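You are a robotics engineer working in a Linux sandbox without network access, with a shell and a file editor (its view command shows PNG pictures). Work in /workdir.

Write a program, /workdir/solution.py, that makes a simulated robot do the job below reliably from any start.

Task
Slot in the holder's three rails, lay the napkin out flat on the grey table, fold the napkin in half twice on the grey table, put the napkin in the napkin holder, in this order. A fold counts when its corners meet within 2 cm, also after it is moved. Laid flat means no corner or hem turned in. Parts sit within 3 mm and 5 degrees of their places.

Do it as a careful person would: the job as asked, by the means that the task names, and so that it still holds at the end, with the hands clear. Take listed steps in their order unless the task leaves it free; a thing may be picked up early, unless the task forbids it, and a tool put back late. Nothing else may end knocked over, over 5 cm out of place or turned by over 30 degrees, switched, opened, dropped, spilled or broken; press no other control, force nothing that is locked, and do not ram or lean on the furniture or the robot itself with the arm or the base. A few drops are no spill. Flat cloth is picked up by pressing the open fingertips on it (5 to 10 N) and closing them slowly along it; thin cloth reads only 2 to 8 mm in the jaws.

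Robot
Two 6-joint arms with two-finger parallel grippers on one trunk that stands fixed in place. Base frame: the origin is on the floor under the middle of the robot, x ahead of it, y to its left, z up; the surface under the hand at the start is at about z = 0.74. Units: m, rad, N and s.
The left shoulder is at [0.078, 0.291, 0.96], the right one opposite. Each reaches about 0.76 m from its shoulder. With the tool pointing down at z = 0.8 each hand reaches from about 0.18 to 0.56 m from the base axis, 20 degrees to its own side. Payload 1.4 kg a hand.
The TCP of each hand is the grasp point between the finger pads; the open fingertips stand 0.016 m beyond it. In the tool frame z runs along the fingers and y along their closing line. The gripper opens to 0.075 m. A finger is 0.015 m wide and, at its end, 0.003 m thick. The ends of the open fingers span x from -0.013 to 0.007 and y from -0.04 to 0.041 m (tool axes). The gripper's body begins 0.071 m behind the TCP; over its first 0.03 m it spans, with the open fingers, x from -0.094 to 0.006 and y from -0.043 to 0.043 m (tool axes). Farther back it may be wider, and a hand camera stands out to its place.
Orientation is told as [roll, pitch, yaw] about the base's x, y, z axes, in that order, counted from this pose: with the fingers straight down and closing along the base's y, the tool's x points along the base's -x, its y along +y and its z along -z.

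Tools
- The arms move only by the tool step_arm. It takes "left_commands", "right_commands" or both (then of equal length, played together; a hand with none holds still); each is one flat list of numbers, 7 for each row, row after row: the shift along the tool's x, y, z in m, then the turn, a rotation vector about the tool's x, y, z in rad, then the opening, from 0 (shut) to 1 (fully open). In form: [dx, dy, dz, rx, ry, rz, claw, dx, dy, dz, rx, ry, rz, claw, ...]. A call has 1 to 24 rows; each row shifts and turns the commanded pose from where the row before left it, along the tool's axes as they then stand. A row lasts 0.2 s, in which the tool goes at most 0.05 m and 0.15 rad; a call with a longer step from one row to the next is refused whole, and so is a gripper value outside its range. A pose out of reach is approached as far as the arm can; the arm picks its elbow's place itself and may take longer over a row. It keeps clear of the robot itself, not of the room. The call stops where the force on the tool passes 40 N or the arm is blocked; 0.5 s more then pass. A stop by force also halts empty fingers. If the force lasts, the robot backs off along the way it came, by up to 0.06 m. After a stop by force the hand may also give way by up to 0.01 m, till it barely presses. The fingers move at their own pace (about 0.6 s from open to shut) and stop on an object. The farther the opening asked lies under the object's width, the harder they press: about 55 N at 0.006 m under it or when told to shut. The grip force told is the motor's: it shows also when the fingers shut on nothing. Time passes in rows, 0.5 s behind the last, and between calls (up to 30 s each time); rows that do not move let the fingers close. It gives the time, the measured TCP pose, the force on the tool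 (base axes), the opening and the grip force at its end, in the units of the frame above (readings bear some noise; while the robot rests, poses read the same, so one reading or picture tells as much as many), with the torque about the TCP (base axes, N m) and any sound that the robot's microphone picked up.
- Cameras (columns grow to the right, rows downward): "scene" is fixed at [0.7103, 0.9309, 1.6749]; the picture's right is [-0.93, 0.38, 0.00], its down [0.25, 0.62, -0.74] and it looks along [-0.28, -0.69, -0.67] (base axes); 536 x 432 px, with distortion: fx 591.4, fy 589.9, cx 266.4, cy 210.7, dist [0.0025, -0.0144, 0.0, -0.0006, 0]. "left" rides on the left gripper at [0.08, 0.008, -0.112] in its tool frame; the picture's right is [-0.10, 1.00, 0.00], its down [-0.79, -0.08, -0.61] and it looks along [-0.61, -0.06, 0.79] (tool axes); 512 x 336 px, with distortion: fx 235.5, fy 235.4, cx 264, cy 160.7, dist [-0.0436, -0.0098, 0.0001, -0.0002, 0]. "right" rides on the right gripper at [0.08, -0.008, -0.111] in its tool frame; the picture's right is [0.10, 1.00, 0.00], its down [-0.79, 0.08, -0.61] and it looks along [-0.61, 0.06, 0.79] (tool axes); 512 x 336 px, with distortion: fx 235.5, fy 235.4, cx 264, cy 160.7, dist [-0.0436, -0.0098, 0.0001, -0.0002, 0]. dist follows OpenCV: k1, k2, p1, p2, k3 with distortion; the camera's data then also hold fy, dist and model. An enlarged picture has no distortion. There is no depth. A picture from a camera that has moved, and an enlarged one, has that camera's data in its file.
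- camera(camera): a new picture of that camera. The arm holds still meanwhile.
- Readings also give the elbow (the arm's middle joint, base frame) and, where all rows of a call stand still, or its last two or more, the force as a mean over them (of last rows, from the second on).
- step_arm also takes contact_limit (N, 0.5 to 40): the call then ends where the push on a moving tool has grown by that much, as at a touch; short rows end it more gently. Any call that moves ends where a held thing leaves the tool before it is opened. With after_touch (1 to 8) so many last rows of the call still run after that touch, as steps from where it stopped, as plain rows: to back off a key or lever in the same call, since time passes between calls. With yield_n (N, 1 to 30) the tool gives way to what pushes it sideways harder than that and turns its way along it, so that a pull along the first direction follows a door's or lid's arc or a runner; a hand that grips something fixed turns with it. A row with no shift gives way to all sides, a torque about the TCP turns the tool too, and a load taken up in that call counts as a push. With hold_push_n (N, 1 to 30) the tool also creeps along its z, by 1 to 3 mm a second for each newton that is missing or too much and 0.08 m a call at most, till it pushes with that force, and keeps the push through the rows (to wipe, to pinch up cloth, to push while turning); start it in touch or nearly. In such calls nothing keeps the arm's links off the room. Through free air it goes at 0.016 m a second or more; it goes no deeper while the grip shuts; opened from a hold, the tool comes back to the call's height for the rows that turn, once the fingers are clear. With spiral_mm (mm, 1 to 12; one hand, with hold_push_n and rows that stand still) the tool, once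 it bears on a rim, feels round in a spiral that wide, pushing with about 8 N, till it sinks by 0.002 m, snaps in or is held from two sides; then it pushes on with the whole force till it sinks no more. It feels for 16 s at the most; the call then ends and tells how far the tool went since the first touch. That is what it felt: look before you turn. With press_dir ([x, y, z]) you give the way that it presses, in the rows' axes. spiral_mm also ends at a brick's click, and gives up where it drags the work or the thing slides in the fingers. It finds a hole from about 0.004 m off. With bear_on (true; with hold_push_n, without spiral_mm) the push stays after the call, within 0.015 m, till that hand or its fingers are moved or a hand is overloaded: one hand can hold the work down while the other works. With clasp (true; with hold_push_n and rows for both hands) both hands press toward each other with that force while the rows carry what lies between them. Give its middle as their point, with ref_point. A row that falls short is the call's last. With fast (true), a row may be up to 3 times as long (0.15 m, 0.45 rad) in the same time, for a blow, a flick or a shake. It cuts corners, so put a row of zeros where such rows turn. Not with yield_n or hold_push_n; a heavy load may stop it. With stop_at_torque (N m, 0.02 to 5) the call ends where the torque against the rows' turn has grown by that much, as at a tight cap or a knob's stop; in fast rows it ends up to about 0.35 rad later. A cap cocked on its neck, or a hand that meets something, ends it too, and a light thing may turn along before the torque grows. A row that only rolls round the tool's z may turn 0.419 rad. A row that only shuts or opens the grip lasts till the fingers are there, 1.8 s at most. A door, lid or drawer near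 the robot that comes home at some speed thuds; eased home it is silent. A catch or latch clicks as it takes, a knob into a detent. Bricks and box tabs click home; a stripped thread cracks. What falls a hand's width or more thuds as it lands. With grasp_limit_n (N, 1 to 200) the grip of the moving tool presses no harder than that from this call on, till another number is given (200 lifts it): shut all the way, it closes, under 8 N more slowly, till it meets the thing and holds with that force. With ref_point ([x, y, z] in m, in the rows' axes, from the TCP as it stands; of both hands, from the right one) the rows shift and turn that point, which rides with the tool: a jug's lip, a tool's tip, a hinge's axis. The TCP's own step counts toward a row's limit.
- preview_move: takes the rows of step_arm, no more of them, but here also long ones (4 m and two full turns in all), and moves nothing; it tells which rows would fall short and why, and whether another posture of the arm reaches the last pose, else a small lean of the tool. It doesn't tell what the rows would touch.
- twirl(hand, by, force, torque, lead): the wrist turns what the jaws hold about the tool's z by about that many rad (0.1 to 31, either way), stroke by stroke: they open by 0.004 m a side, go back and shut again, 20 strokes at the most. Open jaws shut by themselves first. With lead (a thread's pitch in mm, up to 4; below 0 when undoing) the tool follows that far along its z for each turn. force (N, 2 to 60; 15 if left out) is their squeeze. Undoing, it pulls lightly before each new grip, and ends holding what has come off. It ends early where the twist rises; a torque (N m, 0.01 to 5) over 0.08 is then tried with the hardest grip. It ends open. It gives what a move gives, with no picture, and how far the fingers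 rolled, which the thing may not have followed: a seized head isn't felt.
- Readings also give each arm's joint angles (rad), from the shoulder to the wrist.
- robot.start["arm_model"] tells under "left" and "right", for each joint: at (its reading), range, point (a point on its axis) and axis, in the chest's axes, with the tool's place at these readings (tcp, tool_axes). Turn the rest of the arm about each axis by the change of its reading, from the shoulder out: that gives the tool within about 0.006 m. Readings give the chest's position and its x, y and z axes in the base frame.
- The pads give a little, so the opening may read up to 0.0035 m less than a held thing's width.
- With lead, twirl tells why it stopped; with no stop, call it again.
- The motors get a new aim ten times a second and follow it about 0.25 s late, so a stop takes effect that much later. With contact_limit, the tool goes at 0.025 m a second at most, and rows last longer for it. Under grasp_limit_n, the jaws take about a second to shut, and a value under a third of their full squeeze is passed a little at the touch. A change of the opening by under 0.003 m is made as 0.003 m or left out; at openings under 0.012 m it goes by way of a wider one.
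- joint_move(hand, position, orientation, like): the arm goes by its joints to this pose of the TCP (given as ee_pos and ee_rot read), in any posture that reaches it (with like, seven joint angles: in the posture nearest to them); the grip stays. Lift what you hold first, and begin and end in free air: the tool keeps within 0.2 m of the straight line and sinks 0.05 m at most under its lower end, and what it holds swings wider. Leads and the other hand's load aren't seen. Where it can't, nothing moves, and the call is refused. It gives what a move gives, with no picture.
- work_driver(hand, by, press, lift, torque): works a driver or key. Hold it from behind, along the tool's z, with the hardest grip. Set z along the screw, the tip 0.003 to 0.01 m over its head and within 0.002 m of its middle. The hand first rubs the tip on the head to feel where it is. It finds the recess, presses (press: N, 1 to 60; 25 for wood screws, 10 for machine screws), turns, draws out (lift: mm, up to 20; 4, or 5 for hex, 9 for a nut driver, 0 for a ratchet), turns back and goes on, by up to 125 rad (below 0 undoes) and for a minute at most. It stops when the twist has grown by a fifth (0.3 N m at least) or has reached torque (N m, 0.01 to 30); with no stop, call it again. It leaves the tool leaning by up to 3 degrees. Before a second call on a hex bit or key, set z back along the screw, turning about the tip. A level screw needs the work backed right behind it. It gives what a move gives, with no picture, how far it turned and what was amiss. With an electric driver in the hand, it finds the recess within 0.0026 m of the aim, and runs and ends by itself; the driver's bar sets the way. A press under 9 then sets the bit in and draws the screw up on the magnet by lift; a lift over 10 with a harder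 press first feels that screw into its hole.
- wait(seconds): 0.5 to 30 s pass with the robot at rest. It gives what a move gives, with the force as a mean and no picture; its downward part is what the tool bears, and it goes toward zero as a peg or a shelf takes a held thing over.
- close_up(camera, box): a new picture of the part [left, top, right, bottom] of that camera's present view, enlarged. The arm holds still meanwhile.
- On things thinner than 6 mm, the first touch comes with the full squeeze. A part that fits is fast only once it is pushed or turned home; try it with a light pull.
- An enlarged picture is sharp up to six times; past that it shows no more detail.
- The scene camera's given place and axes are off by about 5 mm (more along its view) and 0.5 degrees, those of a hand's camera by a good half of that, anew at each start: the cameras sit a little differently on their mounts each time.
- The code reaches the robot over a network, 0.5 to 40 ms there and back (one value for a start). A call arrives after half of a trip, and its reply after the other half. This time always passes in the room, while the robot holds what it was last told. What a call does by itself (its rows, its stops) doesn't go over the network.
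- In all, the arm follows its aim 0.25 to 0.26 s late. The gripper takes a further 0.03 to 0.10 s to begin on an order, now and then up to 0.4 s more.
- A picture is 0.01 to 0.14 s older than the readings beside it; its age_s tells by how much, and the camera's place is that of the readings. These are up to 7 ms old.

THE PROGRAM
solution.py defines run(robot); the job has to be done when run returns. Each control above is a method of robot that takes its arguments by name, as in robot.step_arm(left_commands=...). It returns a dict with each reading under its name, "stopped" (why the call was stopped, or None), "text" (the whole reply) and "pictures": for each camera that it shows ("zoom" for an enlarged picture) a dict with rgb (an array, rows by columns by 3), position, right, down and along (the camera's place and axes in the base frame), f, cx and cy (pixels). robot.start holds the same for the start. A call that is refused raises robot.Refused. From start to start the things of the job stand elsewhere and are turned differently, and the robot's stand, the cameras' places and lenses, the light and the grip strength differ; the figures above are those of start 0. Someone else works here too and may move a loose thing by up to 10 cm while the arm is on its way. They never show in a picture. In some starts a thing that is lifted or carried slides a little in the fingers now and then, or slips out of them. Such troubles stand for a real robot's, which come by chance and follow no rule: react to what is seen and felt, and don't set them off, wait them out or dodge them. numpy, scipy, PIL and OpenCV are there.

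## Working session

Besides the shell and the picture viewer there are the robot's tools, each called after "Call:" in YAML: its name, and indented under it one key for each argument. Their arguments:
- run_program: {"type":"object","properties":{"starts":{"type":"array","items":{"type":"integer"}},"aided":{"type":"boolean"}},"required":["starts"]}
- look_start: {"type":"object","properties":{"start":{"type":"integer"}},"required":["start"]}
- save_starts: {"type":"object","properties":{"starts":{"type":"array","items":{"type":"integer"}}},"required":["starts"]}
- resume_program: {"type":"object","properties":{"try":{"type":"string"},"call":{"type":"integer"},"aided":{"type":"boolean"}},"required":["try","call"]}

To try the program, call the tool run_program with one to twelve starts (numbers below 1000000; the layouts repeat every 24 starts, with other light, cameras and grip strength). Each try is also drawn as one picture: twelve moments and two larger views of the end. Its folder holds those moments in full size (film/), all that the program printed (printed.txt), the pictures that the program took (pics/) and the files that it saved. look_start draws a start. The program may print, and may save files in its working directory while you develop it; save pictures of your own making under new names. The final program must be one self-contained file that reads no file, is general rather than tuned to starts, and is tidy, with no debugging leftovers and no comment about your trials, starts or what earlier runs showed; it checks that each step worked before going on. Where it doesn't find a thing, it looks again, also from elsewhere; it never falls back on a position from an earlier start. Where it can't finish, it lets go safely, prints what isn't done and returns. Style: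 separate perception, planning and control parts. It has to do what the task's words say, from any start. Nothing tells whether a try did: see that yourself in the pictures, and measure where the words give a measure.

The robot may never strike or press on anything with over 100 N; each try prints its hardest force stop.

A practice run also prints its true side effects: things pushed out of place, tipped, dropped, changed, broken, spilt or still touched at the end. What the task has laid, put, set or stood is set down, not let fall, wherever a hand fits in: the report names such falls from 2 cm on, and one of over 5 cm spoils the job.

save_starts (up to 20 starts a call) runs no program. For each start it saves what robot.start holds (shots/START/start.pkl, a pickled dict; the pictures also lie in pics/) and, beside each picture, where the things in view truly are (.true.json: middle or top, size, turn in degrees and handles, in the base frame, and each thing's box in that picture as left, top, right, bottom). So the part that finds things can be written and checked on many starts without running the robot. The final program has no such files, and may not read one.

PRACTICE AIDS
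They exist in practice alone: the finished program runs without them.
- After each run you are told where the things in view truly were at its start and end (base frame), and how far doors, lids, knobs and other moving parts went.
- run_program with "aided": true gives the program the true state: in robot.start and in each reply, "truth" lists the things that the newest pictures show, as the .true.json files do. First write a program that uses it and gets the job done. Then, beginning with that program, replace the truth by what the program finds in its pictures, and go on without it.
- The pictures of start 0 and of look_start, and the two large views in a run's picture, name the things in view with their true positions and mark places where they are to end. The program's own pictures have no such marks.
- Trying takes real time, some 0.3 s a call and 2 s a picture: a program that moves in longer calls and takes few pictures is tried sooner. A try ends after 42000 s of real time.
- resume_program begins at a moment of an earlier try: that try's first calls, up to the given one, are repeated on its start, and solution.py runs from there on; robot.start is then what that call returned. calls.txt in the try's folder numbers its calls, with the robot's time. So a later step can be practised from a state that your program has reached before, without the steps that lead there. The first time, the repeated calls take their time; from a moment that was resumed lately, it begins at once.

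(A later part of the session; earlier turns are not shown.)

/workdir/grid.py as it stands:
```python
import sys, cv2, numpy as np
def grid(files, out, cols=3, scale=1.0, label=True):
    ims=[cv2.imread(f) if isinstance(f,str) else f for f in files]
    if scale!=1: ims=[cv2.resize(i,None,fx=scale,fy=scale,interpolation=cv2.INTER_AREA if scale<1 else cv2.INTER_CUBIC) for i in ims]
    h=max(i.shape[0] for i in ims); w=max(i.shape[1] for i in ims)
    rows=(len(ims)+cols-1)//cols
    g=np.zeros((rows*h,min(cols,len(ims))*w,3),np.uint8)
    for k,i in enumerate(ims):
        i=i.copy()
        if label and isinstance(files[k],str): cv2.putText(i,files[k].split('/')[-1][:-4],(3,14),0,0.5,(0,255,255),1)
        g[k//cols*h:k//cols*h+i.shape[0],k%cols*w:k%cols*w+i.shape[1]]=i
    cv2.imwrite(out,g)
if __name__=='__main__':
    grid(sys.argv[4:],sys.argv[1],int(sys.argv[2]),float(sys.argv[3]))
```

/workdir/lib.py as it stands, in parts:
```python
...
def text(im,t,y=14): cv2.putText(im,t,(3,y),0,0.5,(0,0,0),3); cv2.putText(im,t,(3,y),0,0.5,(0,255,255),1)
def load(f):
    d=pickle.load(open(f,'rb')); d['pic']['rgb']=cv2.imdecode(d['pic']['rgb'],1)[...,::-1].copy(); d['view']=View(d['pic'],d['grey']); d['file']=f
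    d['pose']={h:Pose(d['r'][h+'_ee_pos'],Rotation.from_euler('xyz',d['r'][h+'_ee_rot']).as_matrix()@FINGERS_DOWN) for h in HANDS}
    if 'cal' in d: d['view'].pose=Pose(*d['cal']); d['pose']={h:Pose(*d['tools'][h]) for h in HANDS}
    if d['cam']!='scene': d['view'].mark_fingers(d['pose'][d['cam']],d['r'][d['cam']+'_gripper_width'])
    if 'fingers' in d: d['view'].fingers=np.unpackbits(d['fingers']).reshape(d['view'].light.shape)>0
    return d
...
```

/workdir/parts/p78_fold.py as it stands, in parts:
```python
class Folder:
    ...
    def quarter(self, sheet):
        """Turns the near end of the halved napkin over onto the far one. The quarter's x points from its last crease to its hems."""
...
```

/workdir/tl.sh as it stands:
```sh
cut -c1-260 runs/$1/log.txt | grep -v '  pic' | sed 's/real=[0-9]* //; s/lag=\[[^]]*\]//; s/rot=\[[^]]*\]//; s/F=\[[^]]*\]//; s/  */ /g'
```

View /workdir/view/a.png

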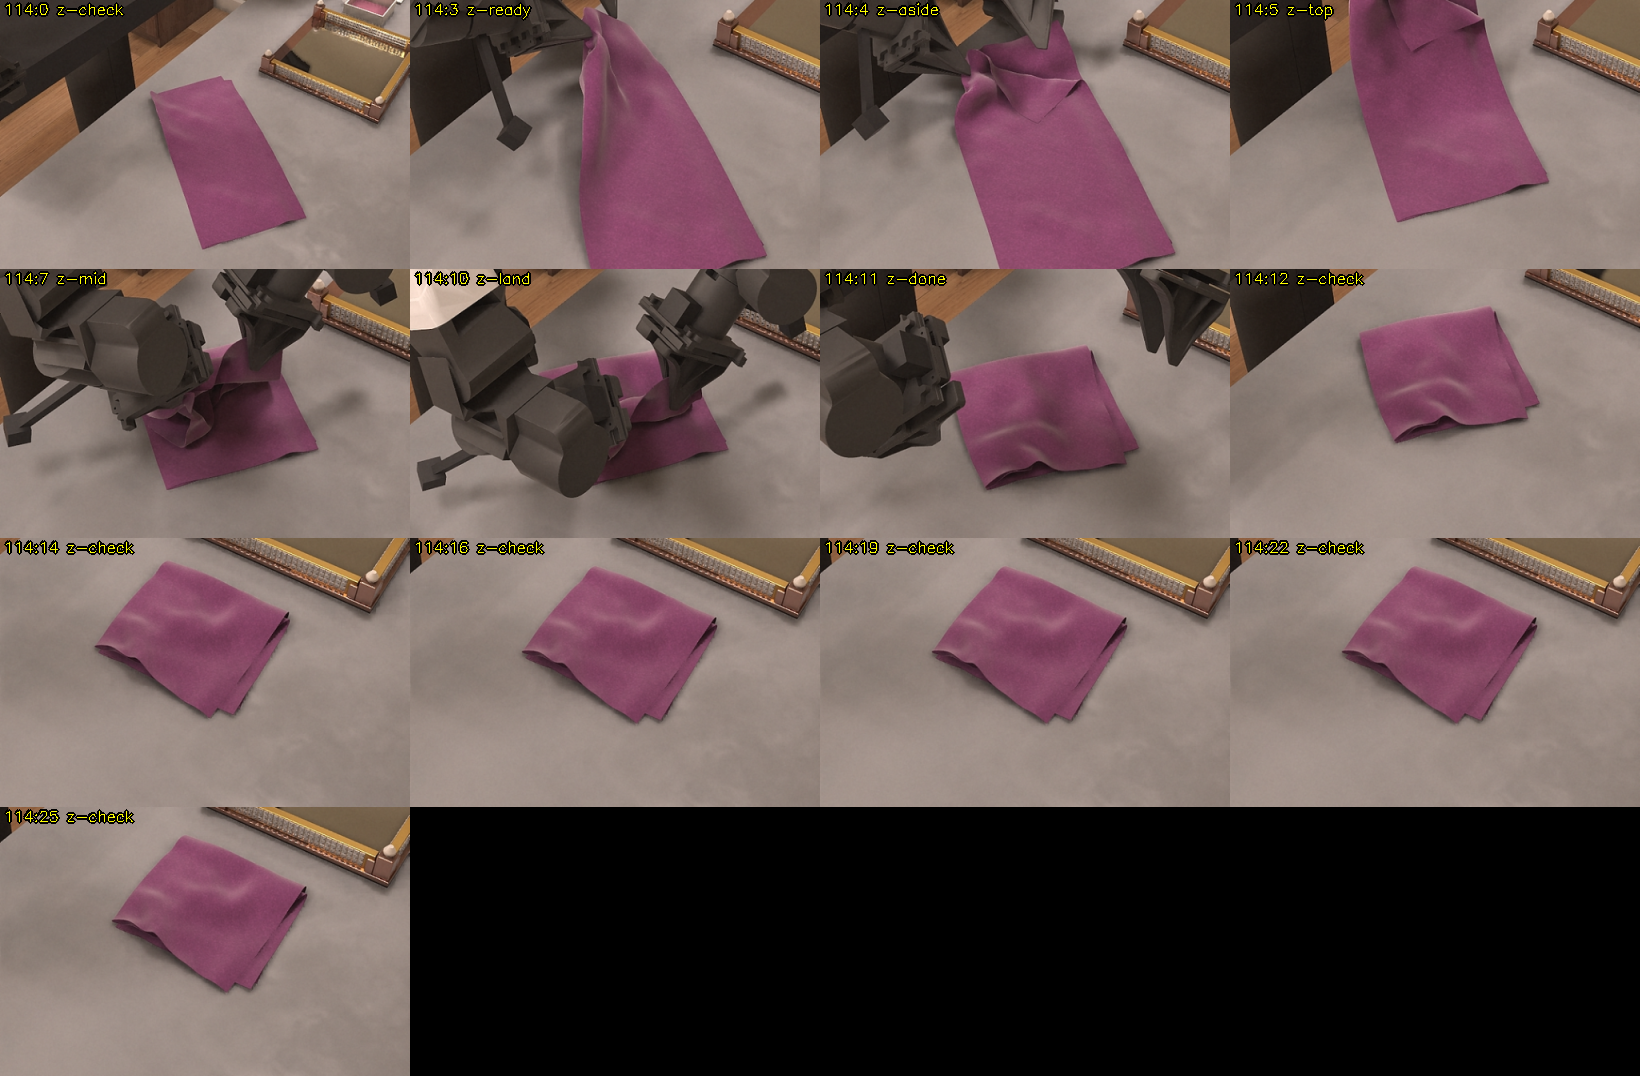

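```bash
cd /workdir && sh tl.sh 071_start114 | cut -c1-200 | head -70; cat parts/p45*.py; cat parts/p34*.py; cat parts/p05*.py; ls runs/073_start114 runs/071_start114 | head -80
```

```text
 cal chi 0.0 err [0. 0. 0.]
 cal chi 0.0 err [0. 0. 0.]
 t=385.7 r n=19 tip=[ 293.7 -116.1 817.1] miss=[ 3.9 -1.7 2.9] w=0.0502 gf=0.1 
 t=387.0 r n=4 tip=[ 291.7 -116.9 752.4] miss=[ 5.9 -0.9 2.6] w=0.0502 gf=0.0 
 t=387.7 r n=1 tip=[ 298.4 -115.4 754.2] miss=[-0.8 -2.3 0.8] w=0.0502 gf=0.1 
 t=388.4 r n=1 tip=[ 298.2 -118.8 755.4] miss=[-0.6 1.1 -0.4] w=0.0502 gf=0.1 
 t=390.0 r n=5 tip=[ 299.3 -121.8 740.7] miss=[-1.7 4. -6.6] w=0.0502 gf=0.0 
 slips {'right': np.float64(0.7)}
 t=391.9 r n=7 tip=[ 299.9 -120.9 740.9] miss=[-0.5 -0.8 -0.3] w=0.0502 gf=0.1 
 pressed right [0.5 0.8 0.3] tilt 0.1
 t=394.0 r n=8 tip=[ 312.2 -113.7 740.9] miss=[9.5 6.8 0. ] w=0.0017 gf=48.6 
 t=395.2 r n=3 tip=[ 322.1 -106. 754.1] miss=[-0.4 -0.9 -1.1] w=0.0017 gf=49.0 
 widths {'right': 0.0017} 0.052
 t=399.1 r n=17 tip=[337.9 -81.3 826.2] miss=[-1.5 2.3 3.8] w=0.0017 gf=48.7 
 t=400.1 r n=1 tip=[336.4 -78.4 831.4] miss=[ 0. -0.5 -1.4] w=0.0017 gf=49.1 
 t=404.0 l n=17 tip=[334.1 1.9 830.7] miss=[ 1.5 -2.1 2.8] w=0.0749 gf=0.0 
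 t=405.3 l n=4 tip=[307.5 -42.8 783.6] miss=[-0.2 1.2 -0.2] w=0.0749 gf=0.1 
NAPKIN ready open 0.45 top 0.85 [[348, 35, 747], [624, -156, 741], [634, -167, 742], [363, 31, 742]] sides [ 16. 336. 15. 336.]
w ready 0.0749 0.0017 [[-36, -3, 7], [300, -5, 1], [315, -9, 2], [-21, 2, 2], [-25, -91, 44], [18, -104, 93]]
 t=407.6 l n=8 tip=[368.9 -85.4 788. ] miss=[ 0.3 1.5 -4.6] w=0.0749 gf=0.0 
 t=408.3 l n=1 tip=[368.6 -83.9 780. ] miss=[0.6 0. 3.4] w=0.0749 gf=0.0 
 t=409.0 l n=1 tip=[369.5 -82.8 780.6] miss=[-0.3 -1.1 2.8] w=0.0749 gf=0.1 
 t=409.8 l n=1 tip=[369.1 -81.2 781.9] miss=[ 0.1 -2.6 1.6] w=0.0749 gf=0.1 
NAPKIN in open 0.45 top 0.85 [[348, 35, 747], [624, -156, 741], [634, -167, 742], [362, 31, 743]] sides [ 15. 336. 15. 336.]
w in 0.0749 0.0017 [[-36, -3, 7], [300, -5, 1], [315, -9, 2], [-22, 1, 3], [47, -88, 42], [20, -104, 93]]
CHECKPOINT in call 294
 t=411.8 l n=6 tip=[379.9 -74.1 784.3] miss=[ 0.9 -0.7 -0.2] w=0.0749 gf=0.0 
 t=411.8 r n=6 tip=[ 315.5 -105.2 806.4] miss=[3.9 1.5 3.6] w=0.0017 gf=48.6 
NAPKIN half open 0.48 top 0.825 [[346, 31, 753], [624, -156, 741], [632, -165, 742], [357, 26, 750]] sides [ 12. 335. 12. 335.]
w half 0.0749 0.0017 [[-35, -8, 13], [300, -5, 1], [312, -8, 2], [-23, -6, 10], [52, -76, 45], [16, -138, 67]]
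 t=414.9 l n=12 tip=[388.4 -56.2 783.9] miss=[ 0.9 0.9 -1.9] w=0.0749 gf=0.1 
 t=414.9 r n=12 tip=[ 313.8 -109.7 781.9] miss=[ 2.3 1. -1.9] w=0.0017 gf=48.3 
NAPKIN aside open 0.48 top 0.798 [[369, 27, 781], [624, -156, 741], [632, -165, 742], [376, 24, 775]] sides [ 10. 316. 12. 320.]
w aside 0.0749 0.0017 [[-14, 2, 41], [300, -5, 1], [312, -8, 2], [-6, 3, 35], [49, -55, 44], [17, -143, 42]]
 t=417.6 l n=10 tip=[376.9 -40.1 753.4] miss=[ 3.9 1.7 -0.6] w=0.002 gf=34.7 
NAPKIN shut open 0.48 top 0.798 [[366, 24, 784], [624, -156, 741], [632, -166, 742], [373, 22, 779]] sides [ 9. 318. 13. 322.]
w shut 0.002 0.0017 [[-15, -2, 44], [300, -5, 1], [312, -9, 2], [-8, 0, 39], [30, -49, 14], [17, -143, 42]]
CHECKPOINT scooped call 306
 t=422.7 l n=21 tip=[350.9 -22.6 874.8] miss=[ 0.6 -0.3 0.2] w=0.002 gf=34.1 
 t=422.7 r n=21 tip=[299.1 -86.4 879.7] miss=[-1.9 -2.1 -4.7] w=0.002 gf=48.6 
NAPKIN top open 0.35 top 0.921 [[364, 31, 921], [543, -96, 741], [552, -105, 742], [365, 30, 913]] sides [ 8. 284. 13. 287.]
w top 0.002 0.002 [[-20, 2, 181], [199, -1, 1], [212, -4, 2], [-19, 2, 173], [-1, -50, 136], [-8, -131, 140]]
CHECKPOINT top call 310
F 0.20556219078310112 0.0004181943427210063
 t=426.4 l n=15 tip=[454.9 -96.3 816.9] miss=[-0.3 3.4 -6.9] w=0.002 gf=34.6 
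 t=426.4 r n=15 tip=[ 404.3 -158.1 810.7] miss=[-4. -0.3 -0.7] w=0.0017 gf=48.2 
NAPKIN mid open 0.26 top 0.865 [[478, -52, 865], [544, -96, 741], [552, -105, 742], [479, -51, 857]] sides [ 8. 147. 12. 147.]
w mid 0.002 0.0017 [[121, -2, 125], [200, -1, 1], [212, -4, 2], [121, 0, 117], [126, -51, 77], [119, -131, 71]]
 t=428.7 l n=7 tip=[ 491.7 -120.8 757.8] miss=[-0. 2.6 0.2] w=0.002 gf=34.5 
 t=428.7 r n=7 tip=[ 440.4 -183.2 758.4] miss=[-3. -0.6 -0.4] w=0.0017 gf=48.5 
 t=429.6 l n=1 tip=[ 488.9 -119.5 759.7] miss=[ 2.8 1.3 -1.7] w=0.002 gf=35.0 
 t=429.6 r n=1 tip=[ 437.7 -183.5 758.3] miss=[-0.4 -0.4 -0.3] w=0.0017 gf=48.3 
 t=430.4 l n=1 tip=[ 489.4 -118.1 757.5] miss=[ 2.3 -0.1 0.5] w=0.002 gf=35.0 
 t=431.1 l n=1 tip=[ 490.7 -118.7 760. ] miss=[ 1. 0.4 -2. ] w=0.002 gf=35.0 
NAPKIN land open 0.24 top 0.807 [[507, -66, 805], [547, -110, 741], [555, -119, 741], [507, -66, 796]] sides [ 9. 87. 12. 90.]
w land 0.002 0.0017 [[153, 3, 65], [211, -11, 1], [222, -14, 1], [153, 3, 56], [169, -49, 22], [161, -133, 19]]
 t=432.2 l n=2 tip=[ 492.5 -117.9 755.6] miss=[ 0.9 -1.5 3.4] w=0.0201 gf=0.1 
 t=432.2 r n=2 tip=[ 438.3 -183. 761. ] miss=[ 0.7 -1.9 -2. ] w=0.0198 gf=0.1 
NAPKIN open open 0.25 top 0.81 [[505, -80, 810], [548, -109, 741], [556, -119, 741], [506, -81, 804]] sides [ 6. 86. 13. 89.]
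w open 0.0201 0.0198 [[159, -10, 70], [211, -9, 1], [223, -13, 1], [160, -10, 64], [170, -48, 17], [162, -132, 21]]
 t=433.9 l n=5 tip=[ 545.5 -125.6 775. ] miss=[ -5. 4.3 -11. ] w=0.0201 gf=0.1 
 t=433.9 r n=5 tip=[ 458.5 -227.4 765.5] miss=[-0.5 -0.8 -1.5] w=0.0198 gf=0.0 
 t=435.7 l n=5 tip=[558.5 -96.5 828.9] miss=[-1. -0. -4.9] w=0.0201 gf=0.0 
 t=435.7 r n=5 tip=[ 441.8 -252.1 825.2] miss=[-0.8 -0.9 -1.2] w=0.0198 gf=0.0 
NAPKIN done open 0.28 top 0.76 [[573, -119, 741], [548, -108, 741], [556, -117, 741], [573, -117, 741]] sides [ 2. 27. 12. 17.]
w done 0.0201 0.0198 [[237, -3, 1], [210, -8, 1], [222, -11, 1], [236, -2, 1], [211, 7, 88], [204, -187, 86]]
 t=440.0 l n=18 tip=[287.3 418.6 940.5] miss=[ 2.7 1.4 -0.5] w=0.0201 gf=0.0 
 t=440.0 r n=18 tip=[ 288.9 -418.8 942. ] miss=[ 1.1 -1.2 -2. ] w=0.0198 gf=0.0 
NAPKIN end open 0.28 top 0.76 [[573, -119, 741], [548, -108, 741], [556, -117, 741], [573, -117, 741]] sides [ 2. 27. 12. 17.]
FOLD2 xy gaps [ 2. 12. 17. 17. 27. 27.]


# =============================================================================
# Planning: the folds
# =============================================================================

HALF_SIDE = NAPKIN_SIDE / 2
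AHEAD, LEFT = direction(0.0), direction(np.pi / 2)


def half_place(holder):
    """Where the halved napkin is to lie for both hands to reach its near end: x runs along it, y from its crease to its hems."""
    corner = [0.373, min(holder.p[1] - np.interp(holder.p[0], (0.45, 0.49), (0.2, 0.165)), 0.02), TABLE_Z]
    return flat_pose(corner, -0.6) @ Pose([HALF_SIDE, -HALF_SIDE / 2, 0.0])


class HemPoses:
    """The hands' poses for the second fold, in the frame of the halved napkin's near open corner.

    The right hand pinches the end of the crease and lifts it. The left one straddles the hem where that hangs steeply,
    runs along it to the corner and takes both layers by their faces. Together they turn the hem over like a page."""

    PIN = np.array([0.027, 0.032 - HALF_SIDE, 0.0])
    SWEEP, SWEEP_OPENING = direction(np.pi / 2 - 0.4), 0.052
    ENTRY, GRIP = PIN + [0.005, 0.015, 0.022], np.array([0.03, -0.045, 0.009])

    @classmethod
    def sweeping(cls):
        return carry_pose(cls.PIN - cls.SWEEP_OPENING / 2 * cls.SWEEP, heading(cls.SWEEP) + np.pi / 2)

    @classmethod
    def lifting(cls, height, along, room):
        """The right hand with the crease, so high and so far along the hem; room, from 0 to 1, turns it out of the other's way."""
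        turn = rot(0.28 * room * UP) @ rot(0.33 * room * LEFT) @ rot((0.8 + 0.4 * room) * AHEAD)
        return tip_pose(cls.PIN + [0.0, along, height], turn @ cls.sweeping().R)

    @staticmethod
    def scooping(lower_tip, swerve, roll, opening=JAW_TRAVEL):
        """The left hand pointing into the cloth, one finger over the other; roll takes the upper one toward the corner."""
        axes = tool_axes(-swerve - np.pi / 2 + roll, 1.04 * direction(-swerve))
        return tip_pose(lower_tip + (opening / 2 + 0.002) * np.sign(axes[2, 1]) * axes[:, 1], axes)

    @staticmethod
    def turning(arm, tip, tilt):
        """A hand that holds the hem upright, leaning in from its side; tilt points the fingers ahead."""
        lean = 0.6 if arm.side > 0 else -0.75
        return tip_pose(tip, rot(-tilt * LEFT) @ tool_axes(-arm.side * np.pi / 2, -lean * LEFT))


def corner_in_jaws(view, frame, expected):
    """The corner of the cloth that lies in the jaws, in a frame whose x runs into the cloth. None if none shows near there.

    The camera looks along the hem, so the corner is taken to lie at the expected y."""
    cloth = cv2.morphologyEx((view.purple > 0.14).astype(np.uint8), cv2.MORPH_OPEN, np.ones((3, 3), np.uint8))
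    labels = ndimage.label(cloth)[0]
    counts = np.bincount(labels[labels > 0], minlength=1)
    if counts.max() < 1000:
        return None
    eye, rays = frame.inverse() @ view.pose.p, view.rays(np.argwhere(labels == counts.argmax())[:, ::-1]) @ frame.R
    rays = rays[rays[:, 1] < -0.4 * np.linalg.norm(rays, axis=1)]
    points = eye + rays * (expected[1] - eye[1]) / rays[:, 1:2]
    points = points[np.abs(points[:, 2] - expected[2]) < 0.03]
    corner = points[points[:, 0].argmin()] if len(points) else None
    return corner if corner is not None and abs(corner[0] - expected[0]) < 0.03 else None


def far_corner(sight, frame, expected, side, beyond):
    """The corner of the lower layers, in a frame whose x points at their hem and whose y times side at their edge.

    Only cloth that lies at more than beyond along x counts. None if the corner does not show near the expected place."""
    local = (frame.inverse() @ TABLE_CHART.points(sight.z) - expected) * [1, side, 1]
    rim = sight.cloth & ndimage.binary_dilation(sight.known & ~sight.cloth)
    x, y, _ = local[rim & (local[..., 0] > beyond - expected[0]) & (np.abs(local[..., :2]) < (0.05, 0.09)).all(axis=-1)].T
    if len(x) < 15:
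        return None
    tip = (x + y).argmax()
    hem, edge = x[(np.abs(y - y[tip] + 0.025) < 0.018) & (x > x[tip] - 0.015)], y[(np.abs(x - x[tip] + 0.02) < 0.015) & (y > y[tip] - 0.012)]
    if len(hem) < 5 or len(edge) < 3:
        return None
    return expected + np.array([np.median(hem) + 0.001, side * (np.median(edge) + 0.001), 0.0])
import sys, os, time, pickle  #DEV
np.set_printoptions(precision=4, suppress=True, linewidth=190)  #DEV
DEV = dict(pics=[], t0=time.time(), file=None, truth=None, tag='')  #DEV
def log(*a):  #DEV
    if DEV['file'] is None: DEV['file'] = open('log.txt', 'a', buffering=1) if '/runs/' in os.getcwd() else sys.stdout  #DEV
    print(*a, file=DEV['file'])  #DEV
def record(rig, camera, picture, reply, view):  #DEV
    watch()  #DEV
    DEV['truth'] = reply.get('truth', DEV['truth']); n = len(DEV['pics']); DEV['pics'].append(n)  #DEV
    os.makedirs('rec', exist_ok=True)  #DEV
    pic = dict(picture); pic['rgb'] = cv2.imencode('.png', picture['rgb'][..., ::-1])[1]  #DEV
    pickle.dump(dict(pic=pic, cam=camera, tag=DEV['tag'], grey=rig.grey[camera], truth=reply.get('truth'), fingers=np.packbits(view.fingers), cal=(view.pose.p, view.pose.R), tools={h: (a.pose.p, a.pose.R) for h, a in rig.arms.items()}, qs={h: a.q for h, a in rig.arms.items()}, lead={h: a.lead for h, a in rig.arms.items()}, lag={h: a.aim_q - a.q for h, a in rig.arms.items()}, r={k: v for k, v in rig.reply.items() if k not in ('pictures', 'text', 'truth')}), open(f'rec/{n:03d}.pkl', 'wb'))  #DEV
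    log(f'  pic {n} {camera} {DEV["tag"]}')  #DEV
def trace(rig, chunks):  #DEV
    watch()  #DEV
    for l in rig.reply['text'].splitlines():  #DEV
        if not l.startswith(('left_', 'right_', 'time_s', 'chest', 'left joints allow', 'right joints allow', 'truth', 'stops so far')): log('    TEXT', l[:300])  #DEV
    for a, c in chunks.items(): log(f"    t={rig.reply['time_s']:.1f} real={time.time()-DEV['t0']:.0f} {a.name[0]} n={len(c)} tip={(a.tip*1000).round(1)} miss={(a.miss*1000).round(1)} rot={np.degrees(rotvec(a.goal.R@a.pose.R.T)).round(1)} lag={((a.aim_q-a.q)*1000).round(0)} F={rig.reply[a.name+'_wrist_force']} w={a.width} gf={a.squeeze} {rig.reply['stopped'] or ''}")  #DEV
def truth(name): return [t for t in DEV['truth'] if t['name'] == name]  #DEV
def start_number(): return int(os.getcwd().split('start')[-1].split('_')[0])  #DEV
DEV['limit'] = 1500  #DEV
def watch():  #DEV
    if '/runs/' in os.getcwd() and time.time() - DEV['t0'] > DEV['limit']: raise KeyboardInterrupt('watchdog')  #DEV
class Counted:  #DEV
    def __init__(s, robot, n=0): s.r = robot; s.start = robot.start; s.Refused = robot.Refused; DEV['calls'] = n  #DEV
    def __getattr__(s, k):  #DEV
        def f(**kw): r = getattr(s.r, k)(**kw); DEV['calls'] += 1; return r  #DEV
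        return f  #DEV
def checkpoint(b, name, **extra):  #DEV
    c = b.calibration; d = dict(start=b.rig.robot.start, calls=DEV['calls'], state=c.state, spread=c.spread, reply={k: v for k, v in b.rig.reply.items() if k != 'pictures'}, slotted=[(p.p, p.R) for p in b.slotted], extra=extra, arms={h: {k: getattr(a, k) for k in ('aim_q', 'goal_q', 'lead', 'push', 'opening', 'motors')} for h, a in b.rig.arms.items()})  #DEV
    pickle.dump(d, open(f'ck_{name}.pkl', 'wb')); log('CHECKPOINT', name, 'call', DEV['calls'])  #DEV
def restore(cls, robot, file):  #DEV
    DEV['t0'] = time.time(); d = pickle.load(open(file, 'rb')); r = Counted(robot, d['calls']); r.start = d['start']; b = cls(r)  #DEV
    b.calibration = c = Calibration(b.arms, Pose()); c.state, c.spread = d['state'], d['spread']; b.rig.read(d['reply']); b.slotted = [Pose(*p) for p in d['slotted']]  #DEV
    for h, a in b.rig.arms.items():  #DEV
        a.__dict__.update(d['arms'][h]); a.calibrate(c.state[c.part[a]][:6], c.state[c.part[a]][6:])  #DEV
    return b, d['extra']  #DEV
def napkin_truth(tag=''):  #DEV
    for t in (truth('napkin') if DEV['truth'] else [])[:1]:  #DEV
        oc = np.array(t['own_corners']); log('NAPKIN', tag, 'open', t['lies_open'], 'top', t['top_z'], (oc * 1000).round().astype(int).tolist(), 'sides', (np.linalg.norm(oc - np.roll(oc, 1, 0), axis=1) * 1000).round())  #DEV
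def rail_truth(rail, holder):  #DEV
    if not DEV['truth']: return  #DEV
    H = [t for t in truth('napkin holder') if 'centre' in t]; R = truth('rhinestone rail')  #DEV
    if not H or not R: return log('    truth: none')  #DEV
    H = flat_pose(at_height(H[0]['centre'], TABLE_Z), np.radians(H[0]['yaw'] + 90)); mine = holder.inverse() @ rail  #DEV
    t = min(R, key=lambda t: norm(H.inverse() @ t['centre'] - mine.p))  #DEV
    log('    truth: rail', ((H.inverse() @ t['centre']) * 1000).round(), 'yaw', t['yaw'], 'tilt', t['tilt'], t['foot_top_z'], 'believed', (mine.p * 1000).round(1), round(np.degrees(mine.yaw), 1), 'holder', H.p[:2], round(np.degrees(H.yaw)))  #DEV
def rails_truth():  #DEV
    H = [t for t in truth('napkin holder') if 'centre' in t] if DEV['truth'] else []  #DEV
    if not H: return None  #DEV
    H = flat_pose(at_height(H[0]['centre'], TABLE_Z), np.radians(H[0]['yaw'] + 90))  #DEV
    return [((H.inverse() @ t['centre']) * 1000).round().astype(int).tolist() + [t['tilt']] for t in truth('rhinestone rail')]  #DEV
def zoom(rig, tag, point, reach=.2): DEV['tag'] = tag; rig.zoom(np.array(point), reach); napkin_truth(tag)  #DEV
def corners_true(): t = truth('napkin') if DEV['truth'] else []; return np.array(t[0]['own_corners']) if t else None  #DEV
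def fold_truth(tag):  #DEV
    c = corners_true()  #DEV
    if c is not None: log(tag, 'xy gaps', np.sort(np.linalg.norm(c[:, None, :2] - c[None, :, :2], axis=-1)[np.triu_indices(4, 1)] * 1000).round())  #DEV
def peep(rig, tag, arms):  #DEV
    if DEV.get('peep') or not arms: DEV['tag'] = tag; [rig.look(c) for c in [a.name for a in arms] or ['scene']]  #DEV
def corner_ids(grips):  #DEV
    c = corners_true(); d = [np.linalg.norm((c - g.corner.point)[:, :2], axis=1) for g in grips] if c is not None else []  #DEV
    return ''.join(str(e.argmin()) if e.min() < .03 else 'abcd'[e.argmin()] if e.min() < .07 else '-' for e in d)  #DEV
def hold_hem(grips): return all(grip.at_corner and abs(wrap(tool_yaw(grip.pose) - heading(grip.hem), np.pi)) < 0.4 for grip in grips)  #DEV
def hem_shot(rig, frames, tag):  #DEV
    f = frames[rig.left]; zoom(rig, 'z-' + tag, f @ [.1, -.08, .03], .16); DEV['tag'] = tag  #DEV
    if corners_true() is not None: log('HEM', tag, rig.left.width, rig.right.width, (f.inverse() @ np.array([*corners_true(), rig.left.tip, rig.right.tip]) * 1000).round().astype(int).tolist())  #DEV
runs/071_start114:
calls.txt
ck_in.pkl
ck_quarter.pkl
ck_scooped.pkl
ck_top.pkl
film
film.png
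log.txt
pics
printed.txt
rec
solution.py

runs/073_start114:
calls.txt
ck_quarter.pkl
film
film.png
log.txt
pics
printed.txt
rec
solution.py
```

```bash
cd /workdir && cat sv.py; cat parts/p72*.py
```

```text
# python sv.py run cam tagprefix cols scale [crop l,t,r,b] [slice]
from lib import *
import re
ims=[]; os.system('rm -f view/a.png')
for run in sum([sorted(glob.glob('runs/'+g)) for g in sys.argv[1].split(',')],[]):
  for cam in sys.argv[2].split(','):
    L=[m for m in re.findall(r'  pic (\d+) (\w+) (\S+)',open(run+'/log.txt').read()) if m[1]==cam and any(m[2].startswith(t) for t in sys.argv[3].split(','))]
    for n,c,t in eval('L[%s]'%(sys.argv[7] if len(sys.argv)>7 else ':')):
        d=pickle.load(open(f'{run}/rec/{int(n):03d}.pkl','rb')); im=cv2.imdecode(d['pic']['rgb'],1); sc=float(sys.argv[5])
        if c=='scene': im=cv2.resize(im,(512,412))[38:374]
        if len(sys.argv)>6 and sys.argv[6]!='-': l,t0,r,bm=eval(sys.argv[6]); im=im[t0:bm,l:r]
        im=cv2.resize(im,None,fx=sc,fy=sc,interpolation=cv2.INTER_AREA if sc<1 else cv2.INTER_CUBIC); text(im,f"{run.split('start')[-1]}:{n} {t}"); ims.append(im)
grid(ims,'view/a.png',int(sys.argv[4])); print(len(ims))


# =============================================================================
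# The job: handling cloth
# =============================================================================

def tilted(pose, angle):
    """The pose with one finger lowered and the other raised."""
    return pose.turned(angle * unit(np.cross(pose.R[:, 1], UP)), pose @ FINGERTIP)


class ClothHands:
    """Pinches, lifts and lays the napkin."""

    PRESS = 8.0
    HOLDS = 0.0006

    def __init__(self, bench):
        self.bench, self.rig = bench, bench.rig

    def holding(self):
        return [arm for arm in self.bench.arms if arm.opening == 0 and arm.width > self.HOLDS]

    def touch_down(self, poses):
        """Lowers the fingertips from just over the table onto it. Gives the poses at the height where they stand."""
        for depth in (0.006, 0.014):
            down = {arm: Way(pose.shifted(-depth * UP)) for arm, pose in poses.items()
                    if depth < 0.01 or arm.miss[2] > -0.003}
            if down and not self.rig.move(down, speed=0.006, free=False):
                break
        for arm in poses:
            arm.stay()
        return {arm: tip_pose(arm.tip, pose.R) for arm, pose in poses.items()}

    def rock(self, standing, on_table=()):
        """Presses the standing fingertips down, and rocks them till both bear."""
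        self.rig.move(*[{arm: Way(tilted(pose, 0.01 * part), push=-self.PRESS * UP) for arm, pose in standing.items()}
                        for part in (1.0, 1.1, -1.0, -1.1, 0.0, 0.1)], speed=0.05, free=False)
        for arm in standing:
            log('  pressed', arm.name, ((arm.tip - standing[arm] @ FINGERTIP) * 1000).round(1), 'tilt %.1f' % np.degrees(arm.pose.R[2, 1]))  #DEV
            if arm in on_table:
                self.bench.calibration.add_touch(arm, TABLE_Z + 0.001)
            arm.stay()
            arm.lead[:3] = 0.0

    def pinch(self, poses, opening, on_table=(), within=np.inf, sweeps=None):
        """Presses the open fingertips on the cloth, and shuts them while the hands shift by their sweeps.

        Gives the arms that hold none."""
        rig = self.rig
        if not rig.move({arm: Way(pose.shifted(0.015 * UP), opening) for arm, pose in poses.items()}, speed=0.025, settle=0.002):
            self.withdraw(poses)
            return list(poses)
        standing = self.touch_down(poses)
        slips = {arm: at_height(standing[arm].p - pose.p, 0.0) for arm, pose in poses.items()}
        log('  slips', {a.name: (s @ poses[a].R[:, 1] * 1000).round(1) for a, s in slips.items()})  #DEV
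        if any(abs(slips[arm] @ pose.R[:, 1]) > within for arm, pose in poses.items()):
            rig.move({arm: Way(arm.goal.shifted(0.012 * UP)) for arm in poses}, speed=0.012)
            rig.move({arm: Way(pose.shifted(0.015 * UP - slips[arm])) for arm, pose in poses.items()}, speed=0.025, settle=0.002)
            standing = self.touch_down({arm: pose.shifted(-slips[arm]) for arm, pose in poses.items()})
            log('  slips', {a.name: ((standing[a].p - p.p) @ p.R[:, 1] * 1000).round(1) for a, p in poses.items()})  #DEV
        self.rock(standing, on_table)
        ends = {arm: arm.goal.shifted(sweeps[arm] if sweeps else 0.0) for arm in poses}
        for press in self.PRESS * np.array([0.9, 0.4, 0.1, -0.1]):
            done = rig.move({arm: Way(end, 0.0, -press * UP) for arm, end in ends.items()},
                            *[{arm: Way(push=-(press - less) * UP) for arm in poses} for less in (0.4, 0.8)],
                            speed=0.009, free=False)
            if done and all(arm.squeeze > 30 or arm.width < self.HOLDS for arm in poses):
                break
        rig.move({arm: Way(arm.goal.shifted(0.012 * UP)) for arm in poses}, speed=0.012)
        peep(rig, 'shut', poses)  #DEV
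        log('  widths', {a.name: a.width for a in poses}, opening)  #DEV
        return [arm for arm in poses if arm not in self.holding()]

    def unpinch(self, arms, opening):
        """Undoes a pinch: the fingertips press the cloth flat again as they open."""
        self.rig.move({arm: Way(arm.goal.shifted(-0.012 * UP), push=-4.0 * UP) for arm in arms},
                      {arm: Way(opening=opening, push=-4.2 * UP) for arm in arms}, speed=0.009, free=False)
        self.withdraw(arms)

    def withdraw(self, arms):
        for arm in arms:
            arm.stay()
        self.rig.move({arm: Way(arm.goal.shifted(0.015 * UP)) for arm in arms},
                      {arm: Way(backed_off(arm.goal.shifted(0.04 * UP), 0.04)) for arm in arms}, speed=0.025)

    def let_go(self, arms, opening=0.04):
        self.rig.move({arm: Way(arm.goal.shifted(0.001 * UP), opening) for arm in arms},
                      *[{arm: Way(arm.goal.shifted(rise * UP)) for arm in arms} for rise in (0.002, 0.004)], speed=0.025)
        self.withdraw(arms)

    def draw_out(self, poses, ahead):
        """Sets pinches down at these poses and opens them under pressure, so that the finger ahead draws the pleat flat."""
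        rig = self.rig
        rig.move({arm: Way(pose.shifted(0.006 * UP)) for arm, pose in poses.items()}, speed=0.012, free=False)
        standing = self.touch_down(poses)
        peep(rig, 'stood', poses)  #DEV
        rig.move(*[{arm: Way(pose.turned(0.03 * np.cross(UP, ahead), pose @ FINGERTIP).shifted(opening / 2 * ahead), opening, pull * ahead - 5 * UP)
                    for arm, pose in standing.items()} for opening, pull in ((0.0, 1.5), (0.05, 2.0))], speed=0.009, free=False)
        peep(rig, 'half', poses); log('  drawn', {a.name: ((a.tip - p @ FINGERTIP) @ ahead * 1000).round(1).item() for a, p in standing.items()})  #DEV
        self.rock({arm: tip_pose(arm.tip, pose.R) for arm, pose in poses.items()})
        rig.move({arm: Way(arm.goal.shifted(0.01 * ahead), JAW_TRAVEL, -0.8 * self.PRESS * UP) for arm in poses}, speed=0.009, free=False)
        peep(rig, 'drawn', poses)  #DEV
        self.withdraw(poses)

    def slide(self, spots, motion):
        """Presses the open fingertips on one of these spots, and slides the cloth by a motion. Tells whether a hand could."""
        plan = plan_slide(self.bench.arms, spots, motion, self.bench.holder)
        log('SLIDE', plan and (plan[0].name, (plan[1][0] @ FINGERTIP).round(3), (plan[1][-1] @ FINGERTIP).round(3), round(motion.yaw, 2)))  #DEV
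        if plan is None:
            return False
        arm, poses = plan
        self.bench.rest([self.rig.other(arm)])
        self.bench.travel({arm: hovering(poses[0])}, 0.065)
        self.rig.go(arm, poses[0].shifted(0.015 * UP), speed=0.025, settle=0.003)
        self.rock(self.touch_down({arm: poses[0]}))
        slip = arm.tip - poses[0] @ FINGERTIP
        self.rig.move(*[{arm: Way(pose.shifted(slip), push=-6.0 * UP)} for pose in poses[1:]], speed=0.012, free=False)
        self.withdraw([arm])
        return True

    @staticmethod
    def abreast(yaws, middle, across, span, tilt=0.0):
        """The leg that holds the hands so far apart about a middle; across points to the left hand.

        tilt leans the fingers away from the robot. They lean toward each other as the span and the arms' reach need it."""
        leg = {}
        for arm, yaw in yaws.items():
            tip = middle + arm.side * span / 2 * across
            lean = np.clip(max(4 * (0.28 - span), 9 * (norm((tip - arm.chain.base)[:2]) - 0.485)), 0.0, 0.6)
            leg[arm] = Way(tip_pose(tip, rot(-tilt * across) @ tool_axes(yaw, -arm.side * lean * across)))
        return leg

    def stretch(self, yaws, middle, across, span, most):
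        """Draws the hands apart till the cloth between them is taut. Gives that span."""
        left, right = self.rig.left, self.rig.right
        reached = (left.tip - right.tip) @ across
        while span < most and len(self.holding()) == 2:
            span, before = min(span + 0.015, most), reached
            self.rig.move(self.abreast(yaws, middle, across, span), speed=0.015, free=False)
            reached = (left.tip - right.tip) @ across
            log(f'  stretch {span:.3f} reached {reached:.3f}', left.width, right.width)  #DEV
            if reached < span - 0.014 or reached < min(span - 0.006, before + 0.008):
                return reached - 0.004
        return span
```

```bash
cd /workdir && grep '  pic' runs/071_start114/log.txt | head -30; python sv.py '071*,073*' scene z-,ready,in,half,aside,shut 4 0.8 - 0:4
```

```text
  pic 0 left ready
  pic 1 right ready
  pic 2 scene ready
  pic 3 left in
  pic 4 right in
  pic 5 scene in
  pic 6 left half
  pic 7 right half
  pic 8 scene half
  pic 9 left aside
  pic 10 right aside
  pic 11 scene aside
  pic 12 left shut
  pic 13 right shut
  pic 14 scene shut
  pic 15 left top
  pic 16 right top
  pic 17 scene top
  pic 18 left mid
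  pic 19 right mid
  pic 20 scene mid
  pic 21 left land
  pic 22 right land
  pic 23 scene land
  pic 24 left open
  pic 25 right open
  pic 26 scene open
  pic 27 left done
  pic 28 right done
  pic 29 scene done
8
```

View /workdir/view/a.png

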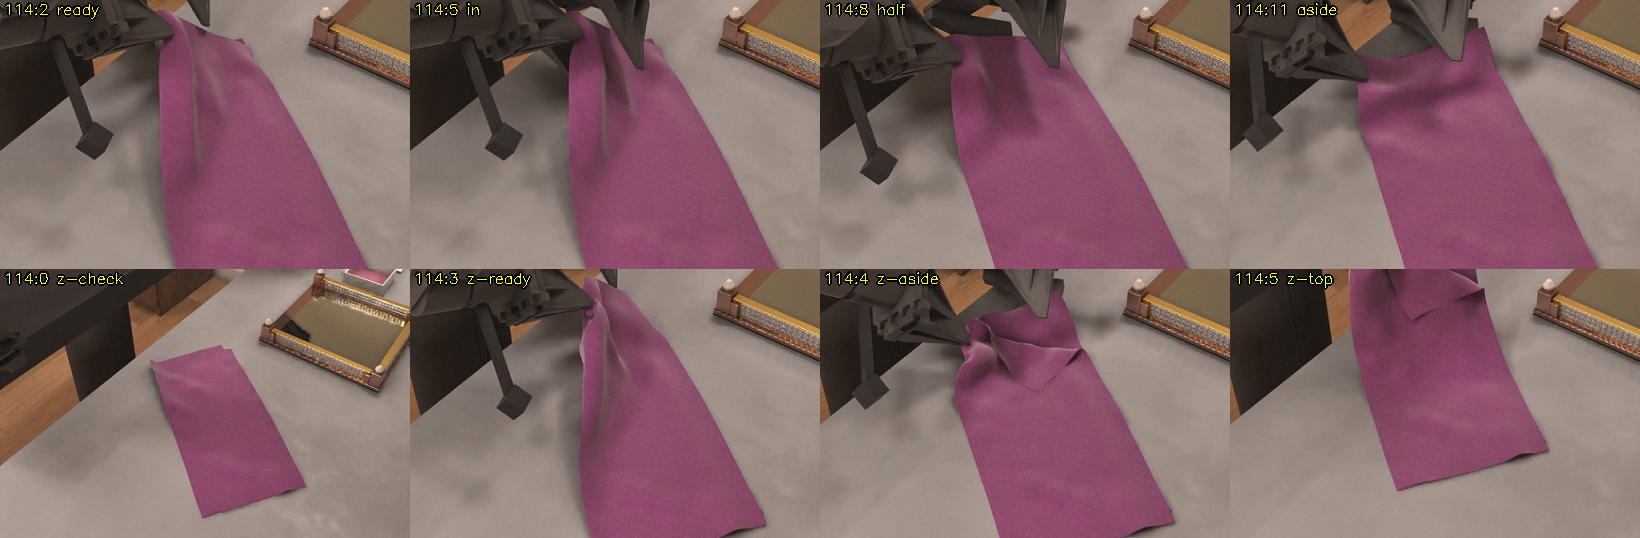

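```bash
cd /workdir; grep -H 'FOLD[12] xy' runs/06[2-9]*/log.txt runs/070*/log.txt | cut -c6-120
```

```text
. resync via joint_move.
064_start114/log.txt:FOLD1 xy gaps [ 16.  24. 317. 332. 335. 350.]
069_start114/log.txt:FOLD2 xy gaps [ 5. 13. 18. 41. 52. 58.]
070_start114/log.txt:FOLD2 xy gaps [ 13.  28. 102. 111. 115. 123.]
```

```bash
cd /workdir
cat > t50.py <<'E'
from lib import *
ims=[]
for run,n,box in (('073_start114',3,(100,0,400,220)),('073_start114',4,(100,0,400,220)),('071_start114',2,(100,0,400,220)),('071_start114',0,None),('071_start114',3,None),('071_start114',4,None)):
    d=pickle.load(open(f'runs/{run}/rec/{n:03d}.pkl','rb')); im=cv2.imdecode(d['pic']['rgb'],1)
    if box: l,t,r,b=box; im=im[t:b,l:r]
    im=cv2.resize(im,(600,420),interpolation=cv2.INTER_CUBIC); im=np.clip(im*1.3,0,255).astype(np.uint8); text(im,f'{run[:3]} {n}'); ims.append(im)
grid(ims,'view/a.png',3)
E
python t50.py
```

```text
(no output)
```

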